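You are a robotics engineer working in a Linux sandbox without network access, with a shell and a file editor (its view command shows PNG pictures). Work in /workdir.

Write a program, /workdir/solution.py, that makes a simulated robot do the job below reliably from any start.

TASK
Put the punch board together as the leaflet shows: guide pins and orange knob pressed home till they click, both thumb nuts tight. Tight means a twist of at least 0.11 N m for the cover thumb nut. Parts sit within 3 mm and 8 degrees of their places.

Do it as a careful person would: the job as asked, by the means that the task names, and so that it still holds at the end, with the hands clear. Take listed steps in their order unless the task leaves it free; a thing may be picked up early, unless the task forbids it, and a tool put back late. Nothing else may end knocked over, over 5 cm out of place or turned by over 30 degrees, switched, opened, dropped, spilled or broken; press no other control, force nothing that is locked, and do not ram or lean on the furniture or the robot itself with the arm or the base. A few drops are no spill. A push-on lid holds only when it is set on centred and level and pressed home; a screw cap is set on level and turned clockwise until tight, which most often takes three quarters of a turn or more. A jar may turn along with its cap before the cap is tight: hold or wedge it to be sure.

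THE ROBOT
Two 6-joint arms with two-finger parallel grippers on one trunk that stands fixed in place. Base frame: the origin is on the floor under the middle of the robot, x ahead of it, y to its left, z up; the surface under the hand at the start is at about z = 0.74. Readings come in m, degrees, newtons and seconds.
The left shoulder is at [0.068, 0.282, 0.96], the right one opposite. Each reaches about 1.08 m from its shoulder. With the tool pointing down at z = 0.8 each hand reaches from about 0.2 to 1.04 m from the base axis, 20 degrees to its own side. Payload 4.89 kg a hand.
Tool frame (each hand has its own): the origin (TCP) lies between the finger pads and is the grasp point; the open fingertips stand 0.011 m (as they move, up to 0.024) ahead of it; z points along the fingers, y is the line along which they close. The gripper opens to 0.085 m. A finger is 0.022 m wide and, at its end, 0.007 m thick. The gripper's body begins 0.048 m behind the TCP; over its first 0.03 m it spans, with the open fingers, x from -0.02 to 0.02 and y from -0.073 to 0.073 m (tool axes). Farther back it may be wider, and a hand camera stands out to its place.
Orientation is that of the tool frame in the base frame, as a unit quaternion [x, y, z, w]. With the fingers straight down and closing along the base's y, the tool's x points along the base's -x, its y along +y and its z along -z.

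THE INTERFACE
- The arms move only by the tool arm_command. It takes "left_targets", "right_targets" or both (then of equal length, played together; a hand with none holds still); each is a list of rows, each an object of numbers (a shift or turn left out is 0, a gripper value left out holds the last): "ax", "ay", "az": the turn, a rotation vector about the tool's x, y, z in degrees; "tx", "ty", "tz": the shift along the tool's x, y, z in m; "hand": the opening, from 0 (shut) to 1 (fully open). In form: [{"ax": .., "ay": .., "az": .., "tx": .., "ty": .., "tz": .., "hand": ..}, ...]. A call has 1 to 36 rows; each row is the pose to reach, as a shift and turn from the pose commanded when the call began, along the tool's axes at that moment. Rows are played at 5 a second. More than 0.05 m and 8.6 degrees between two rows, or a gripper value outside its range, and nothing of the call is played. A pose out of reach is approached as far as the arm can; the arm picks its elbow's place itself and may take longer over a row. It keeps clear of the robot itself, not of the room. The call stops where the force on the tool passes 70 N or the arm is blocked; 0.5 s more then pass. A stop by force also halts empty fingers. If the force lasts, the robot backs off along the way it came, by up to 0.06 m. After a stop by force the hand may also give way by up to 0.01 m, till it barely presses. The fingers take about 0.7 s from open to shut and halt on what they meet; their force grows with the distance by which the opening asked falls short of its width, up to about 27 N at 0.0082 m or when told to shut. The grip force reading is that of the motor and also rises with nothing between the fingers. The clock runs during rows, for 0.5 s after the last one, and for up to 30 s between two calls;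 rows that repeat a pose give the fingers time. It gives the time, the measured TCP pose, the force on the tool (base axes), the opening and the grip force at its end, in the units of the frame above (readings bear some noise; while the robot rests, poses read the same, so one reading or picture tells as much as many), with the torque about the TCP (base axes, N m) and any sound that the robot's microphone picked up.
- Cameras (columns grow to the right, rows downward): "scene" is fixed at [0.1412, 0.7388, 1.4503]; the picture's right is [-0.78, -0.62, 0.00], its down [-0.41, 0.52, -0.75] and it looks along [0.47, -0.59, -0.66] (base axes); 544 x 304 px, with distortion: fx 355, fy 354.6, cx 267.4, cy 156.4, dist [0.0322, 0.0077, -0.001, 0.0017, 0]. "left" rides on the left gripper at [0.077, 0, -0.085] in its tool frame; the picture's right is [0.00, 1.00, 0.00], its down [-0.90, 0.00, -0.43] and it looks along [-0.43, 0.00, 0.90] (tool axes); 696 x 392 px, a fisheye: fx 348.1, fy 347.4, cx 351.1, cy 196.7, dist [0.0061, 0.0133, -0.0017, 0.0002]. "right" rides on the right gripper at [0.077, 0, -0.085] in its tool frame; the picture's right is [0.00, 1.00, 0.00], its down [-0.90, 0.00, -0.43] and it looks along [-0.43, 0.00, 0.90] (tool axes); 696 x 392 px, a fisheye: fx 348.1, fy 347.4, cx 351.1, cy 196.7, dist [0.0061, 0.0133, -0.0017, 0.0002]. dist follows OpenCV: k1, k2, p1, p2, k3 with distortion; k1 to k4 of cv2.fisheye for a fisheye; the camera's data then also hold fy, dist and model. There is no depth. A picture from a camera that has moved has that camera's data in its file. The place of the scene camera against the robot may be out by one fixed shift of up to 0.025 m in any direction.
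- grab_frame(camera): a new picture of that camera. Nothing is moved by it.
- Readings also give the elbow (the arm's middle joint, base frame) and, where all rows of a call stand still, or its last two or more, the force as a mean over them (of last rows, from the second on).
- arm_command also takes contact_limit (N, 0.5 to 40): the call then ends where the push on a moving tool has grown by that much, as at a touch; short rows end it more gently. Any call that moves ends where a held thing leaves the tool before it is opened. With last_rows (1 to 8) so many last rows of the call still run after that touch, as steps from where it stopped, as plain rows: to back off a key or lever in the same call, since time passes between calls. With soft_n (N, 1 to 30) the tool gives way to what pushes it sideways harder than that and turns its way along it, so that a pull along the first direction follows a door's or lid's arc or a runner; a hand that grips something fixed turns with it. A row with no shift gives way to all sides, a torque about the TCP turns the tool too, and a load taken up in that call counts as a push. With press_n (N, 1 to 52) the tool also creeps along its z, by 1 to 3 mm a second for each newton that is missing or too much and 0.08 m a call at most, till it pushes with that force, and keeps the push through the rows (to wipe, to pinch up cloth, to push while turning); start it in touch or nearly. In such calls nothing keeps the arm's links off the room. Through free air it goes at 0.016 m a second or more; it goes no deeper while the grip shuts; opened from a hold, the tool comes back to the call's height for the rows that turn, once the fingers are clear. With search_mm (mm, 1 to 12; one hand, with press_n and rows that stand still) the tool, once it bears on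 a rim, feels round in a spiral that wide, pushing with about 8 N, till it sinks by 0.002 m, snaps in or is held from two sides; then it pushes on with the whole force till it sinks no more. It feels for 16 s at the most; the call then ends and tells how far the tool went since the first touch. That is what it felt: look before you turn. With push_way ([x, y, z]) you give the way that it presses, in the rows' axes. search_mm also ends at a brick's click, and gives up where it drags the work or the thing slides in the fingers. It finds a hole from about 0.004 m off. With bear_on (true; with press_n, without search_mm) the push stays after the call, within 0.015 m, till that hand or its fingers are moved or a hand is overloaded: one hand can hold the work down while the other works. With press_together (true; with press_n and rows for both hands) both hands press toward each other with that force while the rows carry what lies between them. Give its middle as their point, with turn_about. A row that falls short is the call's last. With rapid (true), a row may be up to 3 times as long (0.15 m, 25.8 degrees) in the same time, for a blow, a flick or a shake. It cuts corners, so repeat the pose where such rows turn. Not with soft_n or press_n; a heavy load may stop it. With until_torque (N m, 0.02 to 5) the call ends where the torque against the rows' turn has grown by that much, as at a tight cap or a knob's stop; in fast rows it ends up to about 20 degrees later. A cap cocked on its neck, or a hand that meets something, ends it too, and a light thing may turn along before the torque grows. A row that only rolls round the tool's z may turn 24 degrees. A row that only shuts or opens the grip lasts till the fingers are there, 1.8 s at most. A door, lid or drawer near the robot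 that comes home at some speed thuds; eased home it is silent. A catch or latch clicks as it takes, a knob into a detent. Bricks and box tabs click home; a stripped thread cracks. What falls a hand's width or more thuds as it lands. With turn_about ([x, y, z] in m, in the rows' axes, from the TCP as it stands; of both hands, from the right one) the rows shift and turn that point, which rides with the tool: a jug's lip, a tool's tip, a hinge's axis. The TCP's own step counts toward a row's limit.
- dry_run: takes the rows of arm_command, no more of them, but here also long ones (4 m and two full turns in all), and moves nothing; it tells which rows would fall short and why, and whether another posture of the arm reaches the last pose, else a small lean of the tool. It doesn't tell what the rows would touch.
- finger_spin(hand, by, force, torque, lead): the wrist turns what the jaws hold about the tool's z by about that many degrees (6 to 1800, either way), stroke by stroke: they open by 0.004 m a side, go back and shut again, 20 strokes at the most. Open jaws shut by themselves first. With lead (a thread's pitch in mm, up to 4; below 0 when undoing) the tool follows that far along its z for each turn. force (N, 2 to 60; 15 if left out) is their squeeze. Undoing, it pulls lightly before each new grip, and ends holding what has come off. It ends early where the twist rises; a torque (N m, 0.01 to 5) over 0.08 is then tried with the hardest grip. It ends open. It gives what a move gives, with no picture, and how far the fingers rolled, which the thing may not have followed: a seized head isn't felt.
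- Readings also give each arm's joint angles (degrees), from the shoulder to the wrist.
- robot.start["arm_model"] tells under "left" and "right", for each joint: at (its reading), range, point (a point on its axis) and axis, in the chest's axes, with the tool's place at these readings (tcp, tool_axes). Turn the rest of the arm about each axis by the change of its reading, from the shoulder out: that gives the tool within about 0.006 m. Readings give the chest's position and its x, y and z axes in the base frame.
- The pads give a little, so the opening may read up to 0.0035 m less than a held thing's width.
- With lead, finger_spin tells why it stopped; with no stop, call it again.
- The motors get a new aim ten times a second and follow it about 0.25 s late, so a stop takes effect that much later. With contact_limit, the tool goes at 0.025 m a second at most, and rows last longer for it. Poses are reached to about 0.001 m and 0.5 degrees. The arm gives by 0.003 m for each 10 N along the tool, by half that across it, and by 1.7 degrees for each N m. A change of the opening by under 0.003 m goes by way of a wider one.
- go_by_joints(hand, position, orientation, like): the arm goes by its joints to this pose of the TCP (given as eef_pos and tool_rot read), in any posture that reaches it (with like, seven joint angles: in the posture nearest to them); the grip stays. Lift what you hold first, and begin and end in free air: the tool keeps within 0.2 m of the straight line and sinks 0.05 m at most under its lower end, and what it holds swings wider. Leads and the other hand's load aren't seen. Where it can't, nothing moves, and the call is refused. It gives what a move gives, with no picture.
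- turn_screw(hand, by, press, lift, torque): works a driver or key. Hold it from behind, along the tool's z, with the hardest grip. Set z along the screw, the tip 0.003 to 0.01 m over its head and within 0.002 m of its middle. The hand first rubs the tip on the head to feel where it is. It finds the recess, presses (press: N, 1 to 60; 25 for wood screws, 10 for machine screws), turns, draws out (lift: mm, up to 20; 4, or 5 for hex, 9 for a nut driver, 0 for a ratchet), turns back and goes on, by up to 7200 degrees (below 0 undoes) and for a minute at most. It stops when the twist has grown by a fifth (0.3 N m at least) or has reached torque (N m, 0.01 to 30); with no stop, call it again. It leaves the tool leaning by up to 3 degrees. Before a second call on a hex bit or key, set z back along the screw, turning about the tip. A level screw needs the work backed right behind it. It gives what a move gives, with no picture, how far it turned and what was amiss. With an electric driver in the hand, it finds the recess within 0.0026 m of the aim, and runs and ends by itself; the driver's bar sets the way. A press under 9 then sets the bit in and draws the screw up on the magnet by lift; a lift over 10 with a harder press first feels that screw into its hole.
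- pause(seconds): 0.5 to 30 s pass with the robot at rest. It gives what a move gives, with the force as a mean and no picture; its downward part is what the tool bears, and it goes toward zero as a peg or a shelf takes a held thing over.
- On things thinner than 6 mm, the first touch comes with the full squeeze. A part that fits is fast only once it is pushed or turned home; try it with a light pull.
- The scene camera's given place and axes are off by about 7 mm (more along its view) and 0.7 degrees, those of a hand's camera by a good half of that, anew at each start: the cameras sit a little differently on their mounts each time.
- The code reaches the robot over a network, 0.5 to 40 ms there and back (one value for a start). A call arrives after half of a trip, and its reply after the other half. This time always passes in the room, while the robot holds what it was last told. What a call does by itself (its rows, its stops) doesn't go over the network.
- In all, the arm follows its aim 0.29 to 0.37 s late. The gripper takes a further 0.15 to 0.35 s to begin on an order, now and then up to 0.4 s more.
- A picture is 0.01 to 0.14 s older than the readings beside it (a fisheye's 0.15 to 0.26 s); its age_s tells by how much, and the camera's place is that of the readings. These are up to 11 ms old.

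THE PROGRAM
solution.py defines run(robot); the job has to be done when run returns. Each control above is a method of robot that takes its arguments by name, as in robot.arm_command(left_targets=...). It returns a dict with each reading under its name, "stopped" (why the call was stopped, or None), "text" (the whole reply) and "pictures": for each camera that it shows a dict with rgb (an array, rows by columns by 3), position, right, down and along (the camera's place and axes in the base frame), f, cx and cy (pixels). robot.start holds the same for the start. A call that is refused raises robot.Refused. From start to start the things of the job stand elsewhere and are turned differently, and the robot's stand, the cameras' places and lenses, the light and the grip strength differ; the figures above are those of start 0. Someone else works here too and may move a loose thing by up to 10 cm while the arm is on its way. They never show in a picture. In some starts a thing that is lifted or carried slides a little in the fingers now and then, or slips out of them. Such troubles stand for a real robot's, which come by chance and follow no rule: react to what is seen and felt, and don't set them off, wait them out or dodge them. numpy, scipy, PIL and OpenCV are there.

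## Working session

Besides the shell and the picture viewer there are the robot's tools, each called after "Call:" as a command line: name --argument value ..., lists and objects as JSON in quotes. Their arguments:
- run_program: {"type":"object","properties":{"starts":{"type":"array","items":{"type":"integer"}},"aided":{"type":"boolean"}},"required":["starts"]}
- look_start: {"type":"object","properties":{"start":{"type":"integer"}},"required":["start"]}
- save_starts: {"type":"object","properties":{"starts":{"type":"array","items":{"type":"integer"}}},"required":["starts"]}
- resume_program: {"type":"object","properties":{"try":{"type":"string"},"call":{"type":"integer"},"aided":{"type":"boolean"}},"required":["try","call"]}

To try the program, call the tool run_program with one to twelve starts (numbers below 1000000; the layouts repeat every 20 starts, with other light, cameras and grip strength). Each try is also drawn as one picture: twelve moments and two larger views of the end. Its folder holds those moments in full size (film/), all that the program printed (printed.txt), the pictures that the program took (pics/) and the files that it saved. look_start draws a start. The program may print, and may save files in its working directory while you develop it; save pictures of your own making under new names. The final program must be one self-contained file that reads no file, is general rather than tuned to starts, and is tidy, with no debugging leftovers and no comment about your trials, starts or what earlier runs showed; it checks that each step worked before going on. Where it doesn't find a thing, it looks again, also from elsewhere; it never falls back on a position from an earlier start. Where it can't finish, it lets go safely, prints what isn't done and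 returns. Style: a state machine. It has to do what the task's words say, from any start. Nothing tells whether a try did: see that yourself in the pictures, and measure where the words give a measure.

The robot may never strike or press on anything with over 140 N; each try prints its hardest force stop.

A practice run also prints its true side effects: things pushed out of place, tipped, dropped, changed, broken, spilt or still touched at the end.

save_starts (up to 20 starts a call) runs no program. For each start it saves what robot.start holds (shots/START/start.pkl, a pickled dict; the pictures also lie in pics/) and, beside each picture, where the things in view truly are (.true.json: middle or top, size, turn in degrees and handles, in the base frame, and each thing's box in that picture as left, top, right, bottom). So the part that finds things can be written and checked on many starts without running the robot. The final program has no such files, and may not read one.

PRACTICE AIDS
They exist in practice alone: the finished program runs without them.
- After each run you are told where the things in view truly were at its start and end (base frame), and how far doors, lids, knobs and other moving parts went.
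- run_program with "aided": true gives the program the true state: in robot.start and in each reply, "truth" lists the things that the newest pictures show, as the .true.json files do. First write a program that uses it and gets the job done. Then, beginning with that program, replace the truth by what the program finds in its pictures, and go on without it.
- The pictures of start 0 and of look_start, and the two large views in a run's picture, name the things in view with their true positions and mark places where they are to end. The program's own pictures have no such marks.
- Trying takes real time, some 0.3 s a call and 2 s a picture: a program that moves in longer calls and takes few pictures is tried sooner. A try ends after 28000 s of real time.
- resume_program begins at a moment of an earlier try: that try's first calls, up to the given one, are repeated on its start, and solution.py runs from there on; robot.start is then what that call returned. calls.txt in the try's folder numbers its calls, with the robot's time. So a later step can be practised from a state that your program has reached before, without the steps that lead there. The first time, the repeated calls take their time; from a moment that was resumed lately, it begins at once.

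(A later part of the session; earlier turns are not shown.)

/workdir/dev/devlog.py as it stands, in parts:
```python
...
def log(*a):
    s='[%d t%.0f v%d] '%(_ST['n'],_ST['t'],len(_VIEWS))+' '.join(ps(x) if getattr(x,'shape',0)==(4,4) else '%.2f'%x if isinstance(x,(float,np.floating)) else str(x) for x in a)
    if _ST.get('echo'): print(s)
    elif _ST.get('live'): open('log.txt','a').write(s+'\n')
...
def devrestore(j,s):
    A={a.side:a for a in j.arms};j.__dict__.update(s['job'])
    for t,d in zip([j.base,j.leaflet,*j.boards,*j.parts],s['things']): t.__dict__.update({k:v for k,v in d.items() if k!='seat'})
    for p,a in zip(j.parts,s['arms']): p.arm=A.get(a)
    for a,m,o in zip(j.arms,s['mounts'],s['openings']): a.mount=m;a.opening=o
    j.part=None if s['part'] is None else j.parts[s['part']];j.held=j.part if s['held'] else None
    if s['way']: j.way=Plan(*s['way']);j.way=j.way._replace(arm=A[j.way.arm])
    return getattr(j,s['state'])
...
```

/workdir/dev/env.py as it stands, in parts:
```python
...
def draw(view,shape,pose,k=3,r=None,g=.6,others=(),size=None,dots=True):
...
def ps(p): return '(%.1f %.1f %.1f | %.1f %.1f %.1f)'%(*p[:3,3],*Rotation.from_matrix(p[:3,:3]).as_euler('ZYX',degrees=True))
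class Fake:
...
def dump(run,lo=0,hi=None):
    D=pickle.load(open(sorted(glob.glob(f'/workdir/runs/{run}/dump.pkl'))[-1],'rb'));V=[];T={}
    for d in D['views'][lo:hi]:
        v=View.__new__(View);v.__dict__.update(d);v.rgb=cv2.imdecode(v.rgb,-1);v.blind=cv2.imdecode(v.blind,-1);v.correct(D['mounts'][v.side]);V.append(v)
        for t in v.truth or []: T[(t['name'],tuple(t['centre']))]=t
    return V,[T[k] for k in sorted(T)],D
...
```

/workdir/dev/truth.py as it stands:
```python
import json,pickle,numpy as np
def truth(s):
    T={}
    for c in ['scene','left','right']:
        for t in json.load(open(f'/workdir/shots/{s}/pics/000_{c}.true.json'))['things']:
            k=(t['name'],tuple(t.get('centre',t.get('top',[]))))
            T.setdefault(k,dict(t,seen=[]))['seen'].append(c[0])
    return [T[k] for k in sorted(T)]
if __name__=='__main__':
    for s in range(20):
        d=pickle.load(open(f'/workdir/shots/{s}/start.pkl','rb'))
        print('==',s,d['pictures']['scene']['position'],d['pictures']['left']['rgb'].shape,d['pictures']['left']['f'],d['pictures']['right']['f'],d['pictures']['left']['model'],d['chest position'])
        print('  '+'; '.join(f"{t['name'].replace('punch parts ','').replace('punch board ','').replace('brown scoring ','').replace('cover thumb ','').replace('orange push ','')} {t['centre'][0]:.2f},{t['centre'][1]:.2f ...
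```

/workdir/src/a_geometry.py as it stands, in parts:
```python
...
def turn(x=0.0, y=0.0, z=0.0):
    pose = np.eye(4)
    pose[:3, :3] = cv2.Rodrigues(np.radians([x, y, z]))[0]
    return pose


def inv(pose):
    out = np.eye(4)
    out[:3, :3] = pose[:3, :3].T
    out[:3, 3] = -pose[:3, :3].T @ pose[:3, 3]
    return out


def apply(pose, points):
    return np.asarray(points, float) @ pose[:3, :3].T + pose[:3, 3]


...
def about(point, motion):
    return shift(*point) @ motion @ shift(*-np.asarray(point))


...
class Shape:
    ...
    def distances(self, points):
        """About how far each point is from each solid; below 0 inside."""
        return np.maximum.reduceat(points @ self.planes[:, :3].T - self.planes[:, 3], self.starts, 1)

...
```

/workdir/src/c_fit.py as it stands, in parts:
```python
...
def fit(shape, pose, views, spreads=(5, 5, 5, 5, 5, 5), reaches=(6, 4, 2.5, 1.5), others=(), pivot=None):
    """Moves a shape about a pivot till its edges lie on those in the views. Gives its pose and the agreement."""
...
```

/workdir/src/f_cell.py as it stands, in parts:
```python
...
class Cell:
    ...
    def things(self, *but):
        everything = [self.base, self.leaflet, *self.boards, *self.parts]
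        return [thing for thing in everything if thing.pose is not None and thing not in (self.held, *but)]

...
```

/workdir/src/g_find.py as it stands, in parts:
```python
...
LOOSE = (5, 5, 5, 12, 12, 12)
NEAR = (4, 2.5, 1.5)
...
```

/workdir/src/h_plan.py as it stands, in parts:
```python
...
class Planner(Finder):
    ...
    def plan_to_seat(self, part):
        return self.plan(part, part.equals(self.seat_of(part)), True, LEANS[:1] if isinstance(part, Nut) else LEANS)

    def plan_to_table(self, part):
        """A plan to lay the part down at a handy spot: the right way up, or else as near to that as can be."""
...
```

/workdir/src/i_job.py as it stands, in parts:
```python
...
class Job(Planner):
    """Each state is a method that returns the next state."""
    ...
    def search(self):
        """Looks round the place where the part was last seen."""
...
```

```bash
cd /workdir && cat dev/devlog.py && cat dev/refind.py dev/slides.py dev/slidetest.py && ls runs | tail -22 && ls runs/016_start79 && df -h /workdir | tail -1
```

```text
import pickle,time
np.set_printoptions(suppress=True,linewidth=250,precision=2)
_LOG=[];_VIEWS=[];_TRUTH=[];_ST=dict(t=0,n=0,t0=time.time())
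def ps(p): return 'None' if p is None else '(%.1f %.1f %.1f | %.1f %.1f %.1f)'%(*p[:3,3],*Rotation.from_matrix(p[:3,:3]).as_euler('ZYX',degrees=True))
def log(*a):
    s='[%d t%.0f v%d] '%(_ST['n'],_ST['t'],len(_VIEWS))+' '.join(ps(x) if getattr(x,'shape',0)==(4,4) else '%.2f'%x if isinstance(x,(float,np.floating)) else str(x) for x in a)
    if _ST.get('echo'): print(s)
    elif _ST.get('live'): open('log.txt','a').write(s+'\n')
def devnote(arm,r):
    _ST['t']=r.get('t',0)
    if r is not arm.robot.start:
        _ST['n']+=1;_ST['live']=1;open('replies.txt','a').write('#%d %s\n'%(_ST['n'],' | '.join(l for l in r['text'].split('\n') if not l.startswith(('chest','left_' if arm.side=='right' else 'right_','truth')) and 'elbow' not in l and 'allow a turn' not in l and 'angles' not in l)))
def devview(arm,v):
    v.n=len(_VIEWS);v.width=arm.width;v.t=_ST['t'];v.state=_ST.get('state')
    d=dict(v.__dict__);d['rgb']=cv2.imencode('.png',v.rgb)[1];d['blind']=cv2.imencode('.png',v.blind)[1];d['truth']=_ST.get('truth');d.pop('novelty',0);_VIEWS.append(d)
def devwrap(robot):
    g=robot.grab_frame;_ST['truth']=robot.start.get('truth');_ST['live']=1
    class W:
        start=dict({'arm_model':{'left':{'point':[[.06,.42,0]]},'right':{'point':[[.06,-.42,0]]}}},**(robot.start if 'left_eef_pos' in robot.start else robot.pause(seconds=.5)))
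        def __getattr__(s,k): return getattr(robot,k)
        def grab_frame(s,**k):
            r=g(**k);_ST['n']+=1;_ST['truth']=r.get('truth');return r
    return W()
def devsave(c):
    log('real',time.time()-_ST['t0'],'cpu',time.process_time())
    pickle.dump(dict(views=_VIEWS,mounts={a.side:a.mount for a in c.arms},snaps=_TRUTH),open('dump.pkl','wb'))


_KEY={'die':'die b','spring':'spring','notch':'notch','inch':'inch f','centim':'centim','head':'head','thumb':'thumb','knob':'knob','pin':'guide','stylus':'stylus'}
def devtruth(p,near):
    k=[_KEY[k] for k in _KEY if k in p.name][0];tr=[t for t in _ST.get('truth') or [] if k in t['name']]
    if not tr: return ''
    t=min(tr,key=lambda t:np.linalg.norm(np.array(t['centre'])*1000-near[:3,3]));return 'TRUE %s tilt %s z %s'%((np.array(t['centre'])*1000).round(),t['tilt'],t['foot_top_z'])
_RESUME=None
def devstate(j,state):
    _ST['state']=state.__name__;log('STATE',state.__name__,j.part.name if j.part else '')
    simple=lambda o:{k:v for k,v in o.__dict__.items() if v is None or isinstance(v,(np.ndarray,int,float,bool,str,np.bool_))}
    ev=[j.base,j.leaflet,*j.boards,*j.parts]
    _TRUTH.append(dict(n=_ST['n'],v=len(_VIEWS),state=state.__name__,things=[simple(t) for t in ev],job=simple(j),arms=[p.arm and p.arm.side for p in j.parts],mounts=[a.mount for a in j.arms],openings=[a.opening for a in j.arms],
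        part=j.part and j.parts.index(j.part),held=bool(j.held),way=j.way and tuple(j.way._replace(arm=j.way.arm.side))))
def devrestore(j,s):
    A={a.side:a for a in j.arms};j.__dict__.update(s['job'])
    for t,d in zip([j.base,j.leaflet,*j.boards,*j.parts],s['things']): t.__dict__.update({k:v for k,v in d.items() if k!='seat'})
    for p,a in zip(j.parts,s['arms']): p.arm=A.get(a)
    for a,m,o in zip(j.arms,s['mounts'],s['openings']): a.mount=m;a.opening=o
    j.part=None if s['part'] is None else j.parts[s['part']];j.held=j.part if s['held'] else None
    if s['way']: j.way=Plan(*s['way']);j.way=j.way._replace(arm=A[j.way.arm])
    return getattr(j,s['state'])
def devresume(j,state):
    if not _RESUME: return state
    s=min(pickle.loads(_RESUME),key=lambda r:abs(r[0]-j.robot.start['t']))[1];_ST['n']=s['n'];return devrestore(j,s)

def devtight(j): pass
"""refind.py RUN ... : repeats the search / locate states of tries on their recorded views"""
exec(open('dev/env.py').read());cv2.setNumThreads(1)
N=['die b','guide','guide','spring','spring','notch','inch f','centim','head','thumb','thumb','knob','stylus']
for arg in sys.argv[2:]:
    run,*only=arg.split(':');V,T,D=dump(run);S=D['snaps'];last=None
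    for a,b in zip(S,S[1:]):
        if a['state']==sys.argv[1] and b['v']>a['v'] and (not only or str(a['v']) in only):
            j=Job(Fake(int(run.split('start')[1])));devrestore(j,dict(a,state='search'));p=j.part;vs=V[a['v']:b['v']];t0=time.time();_ST['echo']=bool(os.environ.get('ECHO'))
            tr=list({tuple(t['centre']):t for v in vs for t in v.truth if N[a['part']] in t['name']}.values());sc=[]
            if sys.argv[1]=='search':
                p.pose=None;j.follow_base(vs) if np.linalg.norm(j.last_seen-j.base.middle)<200 else 0
                j.find_parts([p],vs,j.last_seen[:2]-200,j.last_seen[:2]+200,.7)
                if p.pose is not None: sc=['%.2f'%j.recognise(p,p.pose,best_views(vs,p.middle,4))[1]]
            else: p.pose,*sc=j.measure(p,j.mask_known(vs,p));sc[0]='%.2f'%sc[0]
            m=j.last_seen if p.pose is None else p.middle;t=min(tr,key=lambda t:np.linalg.norm(np.array(t['centre'])*1000-m),default=None)
            print(run,a['v'],p.name,'NONE' if p.pose is None else 'tilt %d'%angle(p.pose[:3,2],UP),*sc,t and ('true',t['tilt'],(np.array(t['centre'])*1000-m).round(1)),'%.0fs'%(time.time()-t0),flush=True)
import sys,glob,re,numpy as np
n=0
for d in sorted(glob.glob(f'/workdir/runs/{sys.argv[1]}*')):
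    k=0
    for l in open(d+'/log.txt'):
        m=re.search(r'STATE (\w+) (.*)',l)
        if m: st,part=m[1],m[2]
        m=re.search(r'v(\d+)\] slide (\w+) \[(.*?)\] \[(.*?)\] (\S+) w \S+ expect \[(.*?)\] TRUE \[(.*?)\] tilt (\d+)',l)
        if m:
            n+=1;f=lambda s:np.array(s.split(),float);e=f(m[7])-f(m[6])-[0,0,1.3*(part=='stylus')];t=min(int(m[8]),180-int(m[8]))
            if (m[2]=='True' or np.linalg.norm(e)>1.7 or t>3) and k<8: k+=1;print(d.split('start')[1],st,part,'v'+m[1],m[2],f(m[3]).round(1),f(m[4]).round(),m[5],'err',e.round(1),'tilt',t)
print(n)
exec(open('dev/env.py').read())
N=['die b','guide','guide','spring','spring','notch','inch f','centim','head','thumb','thumb','knob','stylus']
if not os.path.exists('tmp/hand.pkl'):
    C=[]
    for d in sorted(glob.glob('runs/013*/dump.pkl')):
        run=d.split('/')[1];V,T,D=dump(run);S=D['snaps']
        for a,b in zip(S,S[1:]):
            if a['state']=='pick' and b['state'] in('carry','lay_down') and b['v']<len(V) and V[b['v']].state==b['state']:
                o=[]
                for v in V[b['v']-1],V[b['v']]:
                    t=min([t for t in v.truth if N[a['part']] in t['name']],key=lambda t:np.linalg.norm(np.array(t['centre'])*1000-v.tool[:3,3]));o.append((apply(inv(v.tool),np.array(t['centre'])*1000),t['tilt']))
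                C.append((run,a['part'],V[b['v']-1],V[b['v']],b['things'][4+a['part']]['in_hand'],o))
    pickle.dump(C,open('tmp/hand.pkl','wb'))
C=pickle.load(open('tmp/hand.pkl','rb'));P=leaflet_parts()
def pinB(): return Shape(1).rod(0,0,3,2,35.5,False).ring(0,0,.5,2.3).ring(0,0,37,2.3)
def springB():
    s=spring_shape()
    for z in (2.9,5.6,8.2,10.9): s.ring(0,0,z,5.8)
    return s
def curve(shape,v,ih,down,ds):
    return np.array([agreement(traces_of(shape,v.tool@shift(*d*down)@ih,[v],2)) for d in ds])
ds=np.arange(-4,8.1,.5)
for run,k,v0,v1,ih,o in sorted(C,key=lambda c:N[c[1]]):
    if len(sys.argv)>1 and N[k] not in sys.argv[1:]: continue
    down=unit(-v1.tool[2,:3]*(1,0,1));out=[]
    for shape in [P[k].shape]+([pinB()] if k in(1,2) else [springB()] if k in (3,4) else []):
        for v in v0,v1:
            c=curve(shape,v,ih,down,ds);c=ndimage.gaussian_filter1d(c,1);out.append('%4.1f(%.2f/%.2f)'%(ds[c.argmax()],c.max(),c[8]))
    print(run[-2:],N[k],v1.n,'true0',(o[0][0]-apply(ih,P[k].shape.middle))[::2].round(1),'slide',(o[1][0]-o[0][0])[::2].round(1),o[1][1],*out)
013_start48
013_start49
013_start51
013_start53
015_start60
015_start62
015_start64
015_start70
015_start72
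015_start76
015_start77
015_start78
016_start63
016_start65
016_start66
016_start67
016_start68
016_start73
016_start74
016_start75
016_start79
016_start97
calls.txt
dump.pkl
film
film.png
log.txt
pics
printed.txt
replies.txt
solution.py
/dev/vda        252G  5.2G   76G   7% /
```

```bash
cd /workdir && grep -n "centimetre" runs/016_start79/log.txt | cut -c1-230 | head -50
```

```text
17:[71 t120 v34]    rec centimetre fence (863.4 289.6 746.2 | -4.9 5.6 -0.4) 0.69 [ 0.4   0.97 -0.38] 2.20 0 0
18:[71 t120 v34] found centimetre fence (863.4 289.6 746.2 | -4.9 5.6 -0.4) 0.69
208:[256 t544 v84] STATE locate centimetre fence
209:[260 t550 v86]    rec centimetre fence (864.4 289.2 745.8 | -4.8 5.5 -0.5) 0.71 [ 0.39  0.93 -0.3 ] 2.00 0 0
211:[264 t557 v88]    rec centimetre fence (864.3 289.3 746.2 | -4.8 5.6 -0.6) 0.66 [ 0.41  0.96 -0.38] 2.22 0 0
214:[264 t557 v88] STATE pick centimetre fence
218:[268 t567 v89] STATE grasp centimetre fence
220:[271 t570 v90] STATE carry centimetre fence
224:[275 t580 v91] STATE insert centimetre fence
226:[278 t592 v91] STATE release centimetre fence
227:[281 t597 v91] STATE check centimetre fence
229:[285 t604 v93]    seat centimetre fence (78.1 54.9 9.9 | 0.1 0.1 0.3) 0.74 [ 0.42 -0.13  0.3 ] False TRUE [ 787. -128.  755.] tilt 0 z [0.75, 0.76]
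230:[285 t604 v93] STATE next_part centimetre fence
362:[427 t1210 v130]    final centimetre fence 0.75 [0.76 0.03 0.22]
```

```bash
cd /workdir && cat > tmp/f79.py <<'E'
exec(open('dev/env.py').read())
V,T,D=dump('016_start79',84,94);S=D['snaps']
s=[s for s in S if s['state']=='pick' and s['part']==7][0];j=Job(Fake(79));devrestore(j,s);p=j.part
print(ps(p.pose),[t for t in T if 'centim' in t['name']][:1])
flip=about((5,0,0),turn(z=180));ims=[]
for g in (p.pose,p.pose@flip):
    pose,sc=fit(p.shape,g,V[:4],LOOSE);print(ps(pose),sc)
    ims+=[draw(v,p.shape,pose,size=420) for v in V[:2]]
s=[s for s in S if s['state']=='next_part' and s['part']==7][0];devrestore(j,s)
for g in (p.pose,p.pose@flip):
    pose,sc=fit(p.shape,g,V[7:9],LOOSE,NEAR);print(ps(pose),sc)
    ims+=[draw(v,p.shape,pose,size=420) for v in V[7:9]]
cv2.imwrite('tmp/a.png',np.vstack([np.hstack([cv2.resize(i,(400,400)) for i in ims[k:k+4]]) for k in (0,4)])[...,::-1])
E
python3 tmp/f79.py
```

```text
(864.3 289.3 746.2 | -4.8 5.6 -0.6) [{'name': 'centimetre fence', 'centre': [0.787, -0.128, 0.755], 'size': [0.103, 0.026, 0.01], 'yaw': 71.0, 'tilt': 0, 'foot_top_z': [0.75, 0.76]}]
(864.3 289.3 746.2 | -4.8 5.6 -0.6) 0.6681131697064412
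(874.3 288.5 745.1 | 175.2 -5.5 0.7) 0.8560446756357385
(789.9 -118.5 749.7 | -108.7 0.1 0.3) 0.6877923471088534
(786.6 -128.0 749.8 | 71.4 -0.3 -0.3) 0.8216843747965402
```

View /workdir/tmp/a.png

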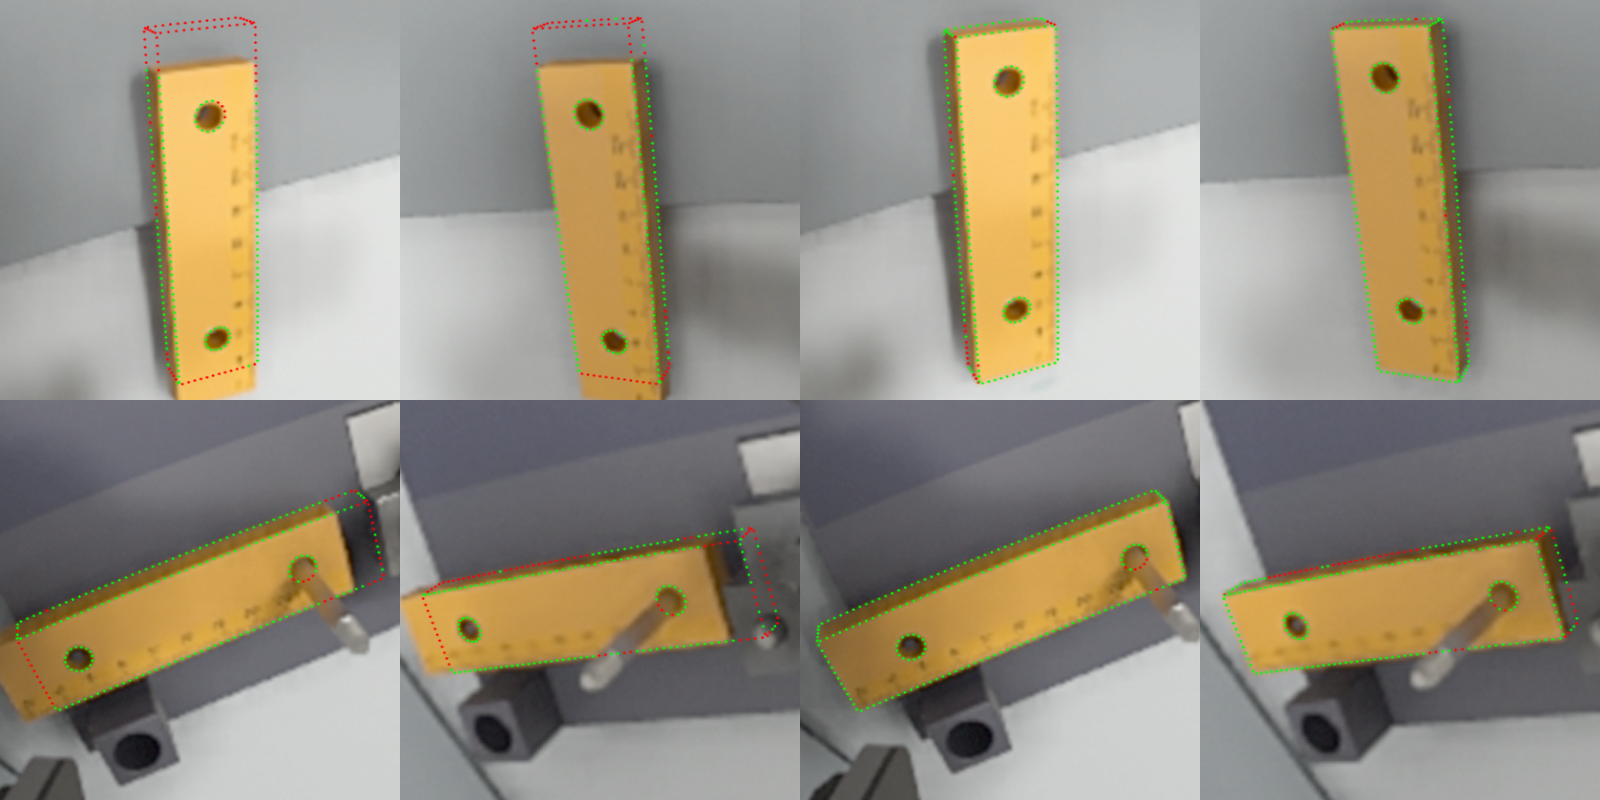

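```bash
cd /workdir && awk '/STATE pick head cover/{f=1} f{print; n++} n>34{exit}' runs/016_start63/log.txt | cut -c1-240
```

```text
[295 t626 v98] STATE pick head cover
[295 t626 v98] plan True 1.05 right hold (2.1 -0.0 34.8 | -0.0 15.0 180.0) pick (850.8 -128.7 778.9 | -144.8 11.5 -178.7) put (821.1 117.8 794.8 | -90.0 15.0 -180.0) 65.80 0
[298 t633 v99] hover (851.1 -129.0 744.3 | -145.1 -3.5 0.3) 0.74 0.44
[299 t636 v99] down (-0.6 0.5 -0.2 | -0.2 0.1 0.2) [-0.1  0.   0.3]
[299 t636 v99] STATE grasp head cover
[300 t638 v99] gripped 52.10 [ 0.07 -0.06 -0.05]
[302 t640 v100] STATE carry head cover
[302 t640 v100]    route 21 [794. 792. 797. 818. 817. 847. 848.] 8.98
[305 t647 v101] slide False [ 2.44 -0.01  5.85] [ 0.52 12.56 -0.17] 0.25 w 52.10 expect [820.81 119.48 831.42] TRUE [821. 116. 813.] tilt 2 z [0.794, 0.831]
[305 t647 v101] base (745.9 132.8 740.0 | -98.5 0.0 0.0) 0.68
[305 t647 v101] STATE carry head cover
[305 t647 v101]    route 4 [851. 851.] 9.00
[308 t651 v102] slide False [ 2.49 -0.16  5.78] [ 0.52 12.67 -0.29] 0.24 w 52.10 expect [791.04 126.52 831.82] TRUE [791. 123. 813.] tilt 2 z [0.794, 0.832]
[308 t651 v102] base (732.5 134.6 740.0 | -98.4 -0.0 0.0) 0.69
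[308 t651 v102] STATE carry head cover
[308 t651 v102]    route 3 [851.] 9.00
[311 t654 v103] slide False [2.44 0.07 5.81] [ 0.47 12.66 -0.04] 0.25 w 52.10 expect [777.26 127.99 833.12] TRUE [777. 125. 814.] tilt 2 z [0.795, 0.833]
[311 t654 v103] base (719.0 136.1 740.0 | -98.7 -0.0 0.0) 0.65
[311 t654 v103] STATE carry head cover
[311 t654 v103]    route 3 [851.] 9.00
[314 t657 v104] slide False [ 2.43 -0.07  5.81] [ 0.49 12.66  0.03] 0.23 w 52.10 expect [764.03 129.63 833.72] TRUE [764. 127. 815.] tilt 2 z [0.796, 0.834]
[314 t657 v104] base (705.5 138.8 740.0 | -98.7 0.0 0.0) 0.69
[314 t657 v104] STATE carry head cover
[314 t657 v104]    route 3 [851.] 9.00
[317 t660 v105] slide False [ 2.57 -0.15  5.42] [ 0.56 12.94 -0.23] 0.24 w 51.60 expect [751.03 131.08 834.12] TRUE [751. 128. 815.] tilt 2 z [0.796, 0.834]
[317 t660 v105] base (692.5 140.6 740.0 | -98.7 -0.0 -0.0) 0.67
[317 t660 v105] STATE carry head cover
[317 t660 v105]    route 3 [852.] 9.00
[320 t663 v106] slide False [2.21 0.12 9.3 ] [ -0.02 -13.89  -0.14] 0.23 w 51.60 expect [738.03 134.23 832.92] TRUE [738. 131. 814.] tilt 2 z [0.795, 0.833]
[320 t663 v106] base (679.5 143.6 740.0 | -98.6 0.0 0.0) 0.69
[320 t663 v106] STATE carry head cover
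[320 t663 v106]    route 3 [851.] 9.00
[323 t666 v107] slide False [ 2.43 -0.19  5.89] [ 0.45 12.63 -0.11] 0.23 w 51.60 expect [724.9  137.01 832.32] TRUE [725. 134. 814.] tilt 2 z [0.795, 0.832]
[323 t666 v107] base (666.4 145.8 740.0 | -98.7 -0.0 0.0) 0.70
[323 t666 v107] STATE carry head cover
```

```bash
cd /workdir && awk '/STATE locate notch/{f=1} f{print; n++} n>30{exit}' runs/016_start66/log.txt | cut -c1-260; grep -E "^#21[3-7] " runs/016_start66/replies.txt | cut -c1-520
```

```text
[204 t427 v69] STATE locate notch punch
[209 t440 v71]    rec notch punch (936.8 -10.3 731.4 | 47.8 0.3 -36.1) 0.80 [ 0.01  0.02 -0.84] 2.00 0 0
[209 t440 v71]    flat (936.6 -10.5 732.1 | 47.7 0.0 -36.3) 0.73 True
[209 t440 v71]    rec notch punch (936.6 -10.5 732.1 | 47.7 0.0 -36.3) 0.73 [ 0.01  0.02 -0.83] 2.00 0 0
[209 t440 v71] located (936.6 -10.5 732.1 | 47.7 0.0 -36.3) [933.86  -8.02 751.34] True TRUE [934.  -8. 751.] tilt 36 z [0.725, 0.777]
[209 t440 v71] STATE pick notch punch
[209 t440 v71] plan True 4.94 left hold (0.0 -7.6 48.3 | 90.0 4.0 180.0) pick (920.0 4.6 775.5 | 137.7 40.3 -180.0) put (728.5 50.6 803.3 | -161.0 3.0 -179.8) 58 0
[213 t453 v72] hover (936.2 -9.7 731.4 | 47.8 0.0 -35.0) 0.70 1.19
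[214 t455 v72] down (-0.2 -0.0 -0.3 | 0.1 -0.2 0.1) [-0.7  0.8  0.9]
[214 t455 v72] STATE grasp notch punch
[215 t456 v72] gripped 14.90 [-0.75  0.89  1.07]
[218 t461 v72] STATE locate notch punch
[223 t474 v74]    rec notch punch (941.4 -15.0 730.3 | 45.2 -4.5 -54.0) 0.28 [-0.    0.   -0.61] 2.00 0 0
[223 t474 v74]    flat (936.4 -12.3 732.1 | 46.5 0.0 -36.3) 0.24 True
[223 t474 v74]    rec notch punch (936.4 -12.3 732.1 | 46.5 0.0 -36.3) 0.24 [-0.    0.01 -0.69] 2.00 0 0
[223 t474 v74] STATE search notch punch
[235 t488 v80] base (771.9 66.1 740.0 | 109.3 -0.0 0.0) 0.88
[235 t488 v80]    rec notch punch (945.7 -16.1 730.4 | 47.1 0.6 -35.8) 0.75 [ 0.01  0.02 -0.85] 2.22 0 0
[235 t488 v80] found notch punch (945.7 -16.1 730.4 | 47.1 0.6 -35.8) 0.75
[235 t488 v80] STATE locate notch punch
[239 t496 v82]    rec notch punch (945.3 -15.7 729.5 | 47.1 0.7 -33.8) 0.74 [ 0.01  0.03 -0.19] 1.99 0 0
[239 t496 v82]    flat (945.4 -16.2 732.1 | 47.2 0.0 -36.3) 0.71 True
[239 t496 v82]    rec notch punch (945.4 -16.2 732.1 | 47.2 0.0 -36.3) 0.71 [ 0.02  0.03 -0.21] 1.99 0 0
[239 t496 v82] located (945.4 -16.2 732.1 | 47.2 0.0 -36.3) [942.63 -13.64 751.35] True TRUE [943. -14. 751.] tilt 36 z [0.725, 0.777]
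[239 t496 v82] STATE pick notch punch
[239 t496 v82] plan True 2.77 left hold (0.0 -4.2 39.2 | 90.0 -9.0 180.0) pick (930.8 -2.7 766.2 | 137.2 27.3 -180.0) put (725.0 49.3 794.3 | -160.9 -10.0 -179.8) 51 0
[243 t509 v83] hover (944.8 -15.3 731.4 | 46.6 -0.1 -34.5) 0.73 1.21
[244 t512 v83] down (0.1 -0.0 -0.1 | -0.0 0.0 0.2) [-0.4  0.2 -0.3]
[244 t512 v83] STATE grasp notch punch
[245 t514 v83] gripped 43.90 [-0.08 -0.1  -0.02]
[247 t516 v84] STATE carry notch punch
#214 t: 455.0 | left_eef_pos: [0.9199, 0.0046, 0.7758] | left_tool_rot: [0.339, 0.875, -0.125, 0.323] | left_force: [-0.7, 0.8, 0.9] | left_moment: [-0.01, 0.01, 0.0] | left_width: 0.0585 | left_grip_force: 0.1
#215 t: 456.4 | left_eef_pos: [0.9204, 0.0048, 0.7774] | left_tool_rot: [0.339, 0.875, -0.124, 0.324] | left_force: [-0.2, 0.3, 0.8] | left_mean force: [-0.75, 0.89, 1.07] | left_moment: [-0.01, 0.03, -0.03] | left_width: 0.0149 | left_grip_force: 1.8 | stops so far: 1, the hardest at 70 N | stopped in row 2 (left hand): the force on the tool passed its limit at 70 N (the readings are from after the stop); the commanded pose is now the measured one
#216 t: 458.2 | left_eef_pos: [0.9204, 0.0046, 0.7777] | left_tool_rot: [0.339, 0.875, -0.124, 0.324] | left_force: [-0.6, -0.1, -0.4] | left_mean force: [0.06, 0.18, 0.03] | left_moment: [-0.02, 0.01, -0.02] | left_width: 0.0576 | left_grip_force: 0.1 | stops so far: 1, the hardest at 70 N
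#217 t: 459.6 | left_eef_pos: [0.9205, 0.0048, 0.7938] | left_tool_rot: [0.339, 0.875, -0.124, 0.324] | left_force: [-0.9, 0.0, -0.9] | left_moment: [-0.01, 0.0, 0.0] | left_width: 0.0576 | left_grip_force: 0.2 | stops so far: 1, the hardest at 70 N
```

```bash
cd /workdir && grep -E "STATE|located|found|plan|board" runs/016_start67/log.txt | cut -c1-220 | head -60
```

```text
[0 t0 v0] STATE survey die block
[38 t50 v18] STATE tune_cameras die block
[71 t120 v34] STATE take_stock die block
[71 t120 v34] board with the pins (688.1 -270.4 740.0 | 87.4 -0.0 -0.0) 0.47 (695.1 325.1 740.0 | -89.9 -0.0 0.0) 0.77 (759.7 37.3 740.0 | -84.5 -0.0 -0.0) 0.26
[71 t120 v34] board with the stylus (688.1 -270.4 740.0 | -92.6 0.0 0.0) 0.69 (695.0 325.1 740.0 | -90.0 -0.0 0.0) 0.43 (759.7 37.4 740.0 | -84.5 -0.0 -0.0) 0.25
[71 t120 v34] found head cover (710.3 -216.9 746.4 | -111.4 0.1 0.3) 0.70
[71 t120 v34] found inch fence (731.9 348.9 745.8 | -52.6 -0.0 -0.6) 0.91
[71 t120 v34] found centimetre fence (557.0 252.4 744.5 | -129.0 3.4 3.7) 0.69
[71 t120 v34] found die block (783.0 543.4 741.1 | 90.6 -0.4 -0.2) 0.73
[71 t120 v34] found notch punch (557.5 84.9 730.7 | 165.1 -0.1 -37.0) 0.67
[71 t120 v34] found orange knob (526.9 -369.7 739.7 | -3.6 -0.0 -1.2) 0.65
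[71 t120 v34] found left thumb nut (554.2 -85.6 739.8 | -3.3 6.7 5.9) 0.58
[71 t120 v34] found right thumb nut (568.5 -186.8 743.9 | -16.4 -36.0 5.2) 0.67
[71 t120 v34] found left spring (604.5 25.9 738.5 | 4.6 2.9 -6.8) 0.66
[71 t120 v34] found right spring (755.5 439.9 745.0 | 1.3 -13.3 -14.4) 0.57
[71 t120 v34] STATE locate die block
[75 t158 v36] located (783.2 543.7 740.0 | 90.5 -0.0 -0.0) [783.24 543.68 747.4 ] True TRUE [783. 544. 747.] tilt 0 z [0.74, 0.755]
[75 t158 v36] STATE pick die block
[75 t158 v36] plan True 1.19 left hold (-0.0 11.0 30.7 | 180.0 0.0 180.0) pick (772.2 543.6 770.7 | -89.5 0.0 -180.0) put (790.4 43.3 775.3 | 95.5 -0.0 180.0) 40 0
[79 t166 v37] STATE grasp die block
[82 t170 v38] STATE carry die block
[86 t181 v39] STATE insert die block
[89 t189 v39] STATE release die block
[92 t194 v39] STATE check die block
[96 t200 v41] STATE next_part die block
[96 t200 v41] STATE locate left guide pin
[100 t207 v43] located (625.1 369.9 746.0 | -89.9 -0.0 0.4) [624.95 369.93 764.72] True TRUE [625. 370. 765.] tilt 0 z [0.746, 0.784]
[100 t207 v43] STATE pick left guide pin
[100 t207 v43] plan True 0.56 left hold (0.0 -0.0 41.3 | -0.0 0.0 180.0) pick (624.8 369.9 787.3 | -169.6 0.3 -179.9) put (789.4 56.0 791.2 | 124.4 -0.4 -179.6) 20 0
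[104 t215 v44] STATE grasp left guide pin
[106 t218 v44] STATE carry left guide pin
[108 t224 v44] STATE recover left guide pin
[110 t227 v44] STATE search left guide pin
[122 t240 v50] found left guide pin (641.8 181.5 744.2 | 64.8 1.9 90.0) 0.66
[122 t240 v50] STATE locate left guide pin
[126 t250 v52] located (641.4 181.9 743.0 | 64.8 -0.0 90.0) [658.36 173.88 743.  ] True TRUE [659. 173. 743.] tilt 90 z [0.739, 0.747]
[126 t250 v52] STATE pick left guide pin
[126 t250 v52] STATE locate left guide pin
[130 t260 v54] located (640.9 182.0 743.0 | 64.7 -0.0 90.0) [657.88 174.   743.  ] True TRUE [659. 173. 743.] tilt 90 z [0.739, 0.747]
[130 t260 v54] STATE pick left guide pin
[130 t260 v54] STATE locate left guide pin
[134 t270 v56] located (641.6 181.8 743.0 | 64.0 -0.0 90.0) [658.42 173.55 743.  ] True TRUE [659. 173. 743.] tilt 90 z [0.739, 0.747]
[134 t270 v56] STATE pick left guide pin
[134 t270 v56] STATE locate left guide pin
[138 t280 v58] located (641.7 181.7 743.0 | 64.7 -0.0 90.0) [658.7  173.67 743.  ] True TRUE [659. 173. 743.] tilt 90 z [0.739, 0.747]
[138 t280 v58] STATE pick left guide pin
[138 t280 v58] STATE locate left guide pin
[142 t290 v60] located (641.1 181.8 743.0 | 64.9 0.0 90.0) [658.09 173.87 743.  ] True TRUE [659. 173. 743.] tilt 90 z [0.739, 0.747]
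[142 t290 v60] STATE pick left guide pin
[142 t290 v60] STATE locate left guide pin
[146 t300 v62] located (641.4 181.8 743.0 | 64.2 -0.0 90.0) [658.33 173.6  743.  ] True TRUE [659. 173. 743.] tilt 90 z [0.739, 0.747]
[146 t300 v62] STATE pick left guide pin
[146 t300 v62] STATE locate left guide pin
[150 t310 v64] located (641.5 182.0 743.0 | 64.6 -0.0 90.0) [658.43 173.98 743.  ] True TRUE [659. 173. 743.] tilt 90 z [0.739, 0.747]
[150 t310 v64] STATE pick left guide pin
[150 t310 v64] STATE locate left guide pin
[154 t321 v66] located (641.1 181.9 743.0 | 64.6 0.0 90.0) [658.03 173.8  743.  ] True TRUE [659. 173. 743.] tilt 90 z [0.739, 0.747]
[154 t321 v66] STATE pick left guide pin
[154 t321 v66] STATE locate left guide pin
[158 t331 v68] located (641.6 181.8 743.0 | 64.3 -0.0 90.0) [658.48 173.64 743.  ] True TRUE [659. 173. 743.] tilt 90 z [0.739, 0.747]
```

```bash
cd /workdir && cat > tmp/f67.py <<'E'
exec(open('dev/env.py').read())
V,T,D=dump('016_start67',50,54);S=D['snaps']
s=[s for s in S if s['state']=='pick' and s['part']==1][1];j=Job(Fake(67));devrestore(j,s);p=j.part
for t in j.things(p):
    d=t.shape.distances(apply(inv(t.pose)@p.pose,p.shape.skin)).min()
    if d<70: print(t.name,round(d,1),ps(t.pose))
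ims=[draw(v,p.shape,p.pose,size=500,r=110) for v in V[:3]]
cv2.imwrite('tmp/a.png',np.hstack([cv2.resize(i,(500,500)) for i in ims])[...,::-1])
t0=time.time();print(j.plan_to_seat(p).cost,j.plan_to_table(p).cost,time.time()-t0)
E
python3 tmp/f67.py
```

```text
base 1.6 (735.8 38.2 740.0 | -84.5 0.0 0.0)
board with the pins 11.3 (695.1 325.1 740.0 | -89.9 -0.0 0.0)
inf inf 1.735398530960083
```

View /workdir/tmp/a.png

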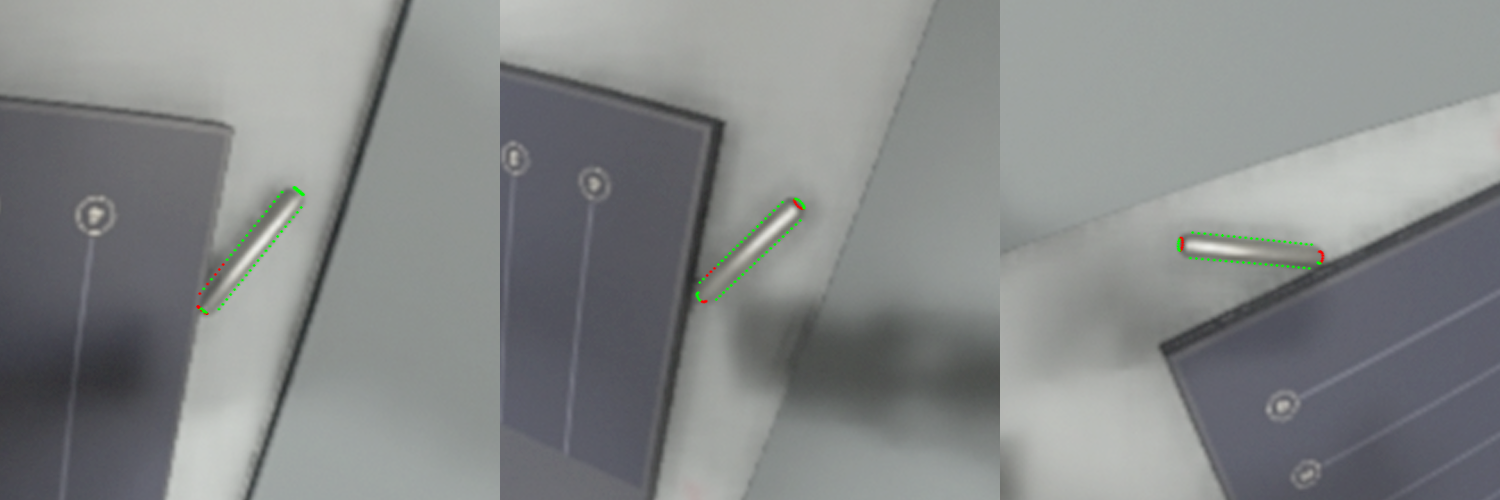

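```bash
cd /workdir && cat > tmp/sc.py <<'E'
import glob,re,collections,numpy as np
R=collections.defaultdict(list)
for d in sorted(glob.glob('runs/01[56]*/log.txt')):
    k=0
    for l in open(d):
        m=re.search(r'STATE (\w+) (.*)',l)
        if m: st,part=m[1],m[2].replace('left ','').replace('right ','')
        m=re.search(r'slide (\w+) \[(.*?)\] \[(.*?)\] (\S+) w',l)
        if m: R[part].append(float(m[4]))
for k,v in R.items(): print(k,len(v),np.sort(v)[[0,1,2,3,len(v)//4,len(v)//2,-1]])
E
python3 tmp/sc.py; python3 dev/slides.py 015 | cut -c1-150; python3 dev/slides.py 016 | grep -v "^63 carry head" | cut -c1-150
```

```text
die block 21 [0.73 0.74 0.75 0.76 0.79 0.83 0.88]
guide pin 35 [0.38 0.42 0.42 0.43 0.48 0.55 0.64]
spring 35 [0.46 0.47 0.51 0.51 0.56 0.6  0.7 ]
notch punch 24 [0.63 0.64 0.65 0.66 0.7  0.75 0.86]
inch fence 18 [0.82 0.83 0.84 0.84 0.84 0.86 0.91]
centimetre fence 19 [0.55 0.81 0.82 0.84 0.84 0.86 0.91]
head cover 35 [0.2  0.22 0.22 0.23 0.23 0.64 0.79]
thumb nut 46 [0.49 0.51 0.52 0.52 0.56 0.58 0.64]
orange knob 71 [0.21 0.22 0.24 0.24 0.36 0.43 0.64]
stylus 19 [0.37 0.37 0.38 0.43 0.5  0.63 0.78]
60 carry orange knob v120 False [-0.   0.2  0. ] [-0. -0. -0.] 0.39 err [0.3 0.1 0.3] tilt 4
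60 insert orange knob v121 False [0.  0.2 0. ] [-0. -0. -0.] 0.39 err [ 0.1 -0.2  0.5] tilt 4
60 carry orange knob v160 True [ 0.2 -0.3 -2.5] [ 0. -0.  0.] 0.44 err [-0.1  0.   1.1] tilt 5
60 insert orange knob v161 False [-0.   0.2  0.5] [-0. -0. -0.] 0.39 err [ 0.2  0.1 -1.5] tilt 5
60 snap orange knob v162 False [ 0.7 -0.1 -7.5] [-0. -0.  0.] 0.27 err [-1.5  0.3 -1.2] tilt 15
60 lay_down orange knob v163 False [-1.2 -0.3  7.4] [0. 0. 0.] 0.24 err [-1.   0.9 -1.4] tilt 19
60 carry orange knob v176 False [ 0.   0.3 -0.5] [-0. -0. -0.] 0.40 err [-0.2 -0.3  0.8] tilt 4
60 insert orange knob v177 False [ 0.   0.2 -0.5] [-0.  0. -0.] 0.37 err [-0.2 -0.2  0.8] tilt 4
62 carry orange knob v133 False [-0.   0.1  0. ] [-0.  0.  0.] 0.47 err [-0.   0.4  0.8] tilt 4
62 carry stylus v139 True [-0.   0.2 -1.5] [ 0. -0.  0.] 0.61 err [ 0.1 -0.4 -0.5] tilt 0
64 carry inch fence v83 True [0.2 0.  2.7] [0. 2. 0.] 0.88 err [-0.5  0.1 -2.5] tilt 2
64 carry head cover v97 True [0.  0.  7.4] [-0. -0. -0.] 0.74 err [-0.2 -0.2 -7.7] tilt 0
64 carry stylus v122 True [-0.   0.1 -3.5] [-0. -0.  0.] 0.64 err [-0.2 -0.2  0.3] tilt 1
70 carry orange knob v119 False [-0.  0.  0.] [-0.  0.  0.] 0.49 err [-0.  -0.7  0.8] tilt 4
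70 carry stylus v125 True [ 0. -0. -3.] [-0.  0. -0.] 0.72 err [-0.2  0.4 -0.2] tilt 0
72 carry die block v39 True [0.2 0.1 3.8] [0. 0. 0.] 0.82 err [ 0.4 -0.5 -4.1] tilt 0
72 carry orange knob v178 False [ 0.   0.2 -1. ] [-0. -0. -0.] 0.42 err [ 0.4 -0.1 -0.2] tilt 4
72 carry stylus v184 True [-0.   0.5 -3.5] [ 0. -0. -0.] 0.69 err [ 0.7 -0.4  0.3] tilt 0
76 carry inch fence v103 True [-0.1  0.   3.4] [-0. -2. -0.] 0.85 err [-0.3 -0.2 -3.8] tilt 3
76 carry centimetre fence v112 True [-0.  -0.   1.3] [ 0. -1. -0.] 0.87 err [-0.3 -0.3 -1.4] tilt 1
76 carry stylus v145 False [ 0.  -0.1 -0. ] [-0.  0.  0.] 0.37 err [ -4.8  -0.8 -10.6] tilt 0
76 insert stylus v146 False [ 0.  -0.1  0. ] [-0. -0.  0.] 0.38 err [-4.9 -0.9 -9.6] tilt 0
76 carry stylus v147 False [ 0.  -0.1  0. ] [ 0. -0.  0.] 0.37 err [-4.1 -1.3 -7.8] tilt 1
76 insert stylus v148 True [-0.   0.2  8. ] [-0.  0. -0.] 0.43 err [-4.3 -1.1 -7.2] tilt 1
76 carry stylus v149 False [ 0.  -0.1  0. ] [-0. -0.  0.] 0.63 err [-2.5 -0.9  3.4] tilt 1
77 carry right spring v70 True [ 0.  -0.3  1.5] [-0.  0. -0.] 0.61 err [1.1 0.1 1.1] tilt 0
77 carry orange knob v131 False [-0.  0.  0.] [-0.  0.  0.] 0.43 err [0.3 0.1 0. ] tilt 6
77 insert orange knob v132 False [ 0. -0.  0.] [-0.  0.  0.] 0.46 err [0.3 0.5 0. ] tilt 6
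77 snap orange knob v133 True [-0.2  0.  -3.5] [-0.  0.  0.] 0.37 err [ 1.9 -1.4  1.4] tilt 19
77 carry orange knob v134 False [0. 0. 0.] [ 0.  0. -0.] 0.35 err [ 1.8 -1.8 -1.4] tilt 20
77 insert orange knob v135 False [0.  0.1 0. ] [0. 0. 0.] 0.38 err [ 1.9 -1.8 -1.1] tilt 20
77 carry orange knob v179 False [ 0.  -0.   0.5] [ 0.  0. -0.] 0.40 err [-0.  -0.1 -0.1] tilt 6
77 insert orange knob v180 False [ 0.  -0.1  0.5] [ 0.  0. -0.] 0.39 err [ 0.2 -0.8 -0.2] tilt 6
78 carry left spring v61 True [ 0.   0.2 -1.5] [ 0. -0.  0.] 0.62 err [-0.4  0.5  0.7] tilt 1
78 carry right thumb nut v117 True [0.  0.2 2.5] [-0.  0. -0.] 0.58 err [-0.5 -0.1 -2.8] tilt 0
78 carry orange knob v123 False [-0.   0.2  0. ] [ 0. -0.  0.] 0.52 err [-0.5  0.3  0.1] tilt 4
78 insert orange knob v124 False [0.  0.2 0. ] [ 0. -0.  0.] 0.48 err [-0.6 -0.6  0.4] tilt 4
78 snap orange knob v125 False [0. 0. 1.] [0. 0. 0.] 0.29 err [-2.2 -0.6  0.5] tilt 11
78 carry orange knob v126 False [-0.   0.2  4. ] [-0. -0. -0.] 0.32 err [-1.9  0.3  0.5] tilt 12
78 insert orange knob v127 False [-0.   0.1  0. ] [-0.  0. -0.] 0.24 err [-2.5 -0.4  1. ] tilt 12
78 carry stylus v135 True [-0.3  0.1 -2. ] [-0. -0.  0.] 0.75 err [-0.2  0.6 -0.3] tilt 0
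172
63 insert centimetre fence v92 True [ 0.2 -0.   1.2] [0. 0. 0.] 0.82 err [ 0.7  0.1 -2. ] tilt 0
65 carry left spring v59 True [-0.  0.  2.] [-0.  0. -0.] 0.64 err [ 0.6 -0.1  0.9] tilt 1
66 carry left spring v59 True [-0.   0.1  2.5] [ 0.  0. -0.] 0.64 err [0.5 0.  0.8] tilt 1
66 carry stylus v148 True [-0.   0.1 -2.5] [ 0. -0. -0.] 0.70 err [ 0.4 -0.5 -0.7] tilt 0
68 lay_down right spring v116 False [-0.  -0.   0.5] [ 0. -0.  0.] 0.60 err [ 0.1 -0.2 -0.3] tilt 89
68 carry right spring v122 True [3.3 0.  4.4] [ 0. -0. -0.] 0.60 err [ 0.2 -0.5 -0.3] tilt 2
73 carry die block v41 True [-0.4  0.   3.1] [-0.  0.  0.] 0.78 err [ 0.5  0.1 -3.3] tilt 0
73 carry notch punch v76 False [-0.2 -0.   1.1] [ 0. -2. -0.] 0.82 err [ 0.9  0.1 -1.6] tilt 3
73 insert notch punch v77 True [-0.2 -0.   1.1] [ 0. -2.  0.] 0.79 err [ 0.1  0.2 -2. ] tilt 3
73 carry centimetre fence v104 True [ 0.3 -0.1 -0.7] [ 0.  2. -0.] 0.86 err [-0.   0.2  0. ] tilt 0
73 carry stylus v157 True [-0.2  0.2 -2.5] [ 0. -0. -0.] 0.70 err [-0.3 -0.4 -0.2] tilt 0
74 carry right spring v80 True [0.  0.2 6. ] [-0. -0. -0.] 0.62 err [-0.4  1.   0.9] tilt 1
74 carry stylus v139 True [ 0.   0.2 -4.5] [0. 0. 0.] 0.71 err [ 0.4 -0.  -0.7] tilt 0
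75 carry left spring v73 True [ 0.2 -0.2  4. ] [ 0.  0. -0.] 0.63 err [ 0.8 -0.1  0.4] tilt 1
79 carry centimetre fence v91 False [ 0.4  0.  -0.8] [-0.  0. -0.] 0.55 err [-2.8 -8.7  0.2] tilt 0
79 carry stylus v124 True [ 0.  -0.  -3.5] [ 0.  0. -0.] 0.64 err [ 0.3 -0.2 -0.4] tilt 0
151
```

```bash
cd /workdir && cat > tmp/sd.py <<'E'
import glob,re,numpy as np
from scipy.spatial.transform import Rotation
for d in sorted(glob.glob('runs/01[3-6]*/log.txt')):
    seen=set()
    for l in open(d):
        m=re.search(r'STATE (\w+) (.*)',l)
        if m: st,part=m[1],m[2]
        m=re.search(r'\] plan .* put \((.*?)\|(.*?)\)',l)
        if m: R=Rotation.from_euler('ZYX',np.array(m[2].split(),float),degrees=True).as_matrix();first=True
        m=re.search(r'v(\d+)\] slide (\w+) \[(.*?)\] \[(.*?)\] (\S+) w \S+ expect \[(.*?)\] TRUE \[(.*?)\] tilt (\d+)',l)
        if m and first:
            first=False;f=lambda s:np.array(s.split(),float);e=f(m[7])-f(m[6])-[0,0,1.3*(part=='stylus')]
            if np.linalg.norm(e)>1.9: print(d.split('/')[1],part,'world',e.round(1),'tool',(R.T@e).round(1),'gravity in tool',(-R[2]).round(2),'tilt',m[8])
E
python3 tmp/sd.py
```

```text
013_start41 orange knob world [ 0.1 -0.3 -3. ] tool [-0.3 -0.3  3. ] gravity in tool [-0.02  0.01  1.  ] tilt 3
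013_start45 left spring world [ 0.9 -0.4  6.8] tool [ 1.6  0.  -6.7] gravity in tool [-0.37 -0.    0.93] tilt 34
013_start46 left spring world [-1.   0.9  1.8] tool [ 1.4 -0.4 -1.7] gravity in tool [-0.07  0.    1.  ] tilt 18
013_start48 right guide pin world [-7.8  0.6 -4.5] tool [ 8.7 -0.4  2.3] gravity in tool [ 0.26 -0.    0.97] tilt 49
013_start48 right guide pin world [ 1.9 -1.2  4. ] tool [-1.2 -0.1 -4.5] gravity in tool [-0.26  0.    0.97] tilt 110
013_start48 left spring world [-1.2 -0.3  2.9] tool [-0.4 -0.4 -3.1] gravity in tool [ 0.5  -0.    0.87] tilt 92
013_start48 left spring world [-4.7  0.4  3.9] tool [ 2.1  0.1 -5.7] gravity in tool [ 0.5  -0.    0.87] tilt 91
013_start49 left spring world [ 1.1 -1.7  1. ] tool [-2.   0.2 -1. ] gravity in tool [-0. -0.  1.] tilt 0
013_start51 left spring world [-1.3  0.   4.1] tool [ 1.9  0.1 -3.8] gravity in tool [-0.16  0.    0.99] tilt 9
015_start64 inch fence world [-0.5  0.1 -2.5] tool [ 0.2 -0.5  2.5] gravity in tool [-0. -0.  1.] tilt 2
015_start64 head cover world [-0.2 -0.2 -7.7] tool [-0.2 -0.2  7.7] gravity in tool [-0. -0.  1.] tilt 0
015_start72 die block world [ 0.4 -0.5 -4.1] tool [-0.5  0.4  4.1] gravity in tool [-0. -0.  1.] tilt 0
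015_start76 inch fence world [-0.3 -0.2 -3.8] tool [0.3 0.2 3.8] gravity in tool [-0.  0.  1.] tilt 3
015_start76 stylus world [ -4.8  -0.8 -10.6] tool [ 4.9  0.4 10.6] gravity in tool [-0.  0.  1.] tilt 0
015_start78 right thumb nut world [-0.5 -0.1 -2.8] tool [ 0.5 -0.1  2.8] gravity in tool [0. 0. 1.] tilt 0
016_start63 head cover world [  0.2  -3.5 -18.4] tool [ 8.1 -0.2 16.9] gravity in tool [0.26 0.   0.97] tilt 2
016_start73 die block world [ 0.5  0.1 -3.3] tool [-0.6 -0.5  3.2] gravity in tool [-0.16 -0.    0.99] tilt 0
016_start79 centimetre fence world [-2.8 -8.7  0.2] tool [-9.1  0.2  0.5] gravity in tool [0.07 0.   1.  ] tilt 0
```

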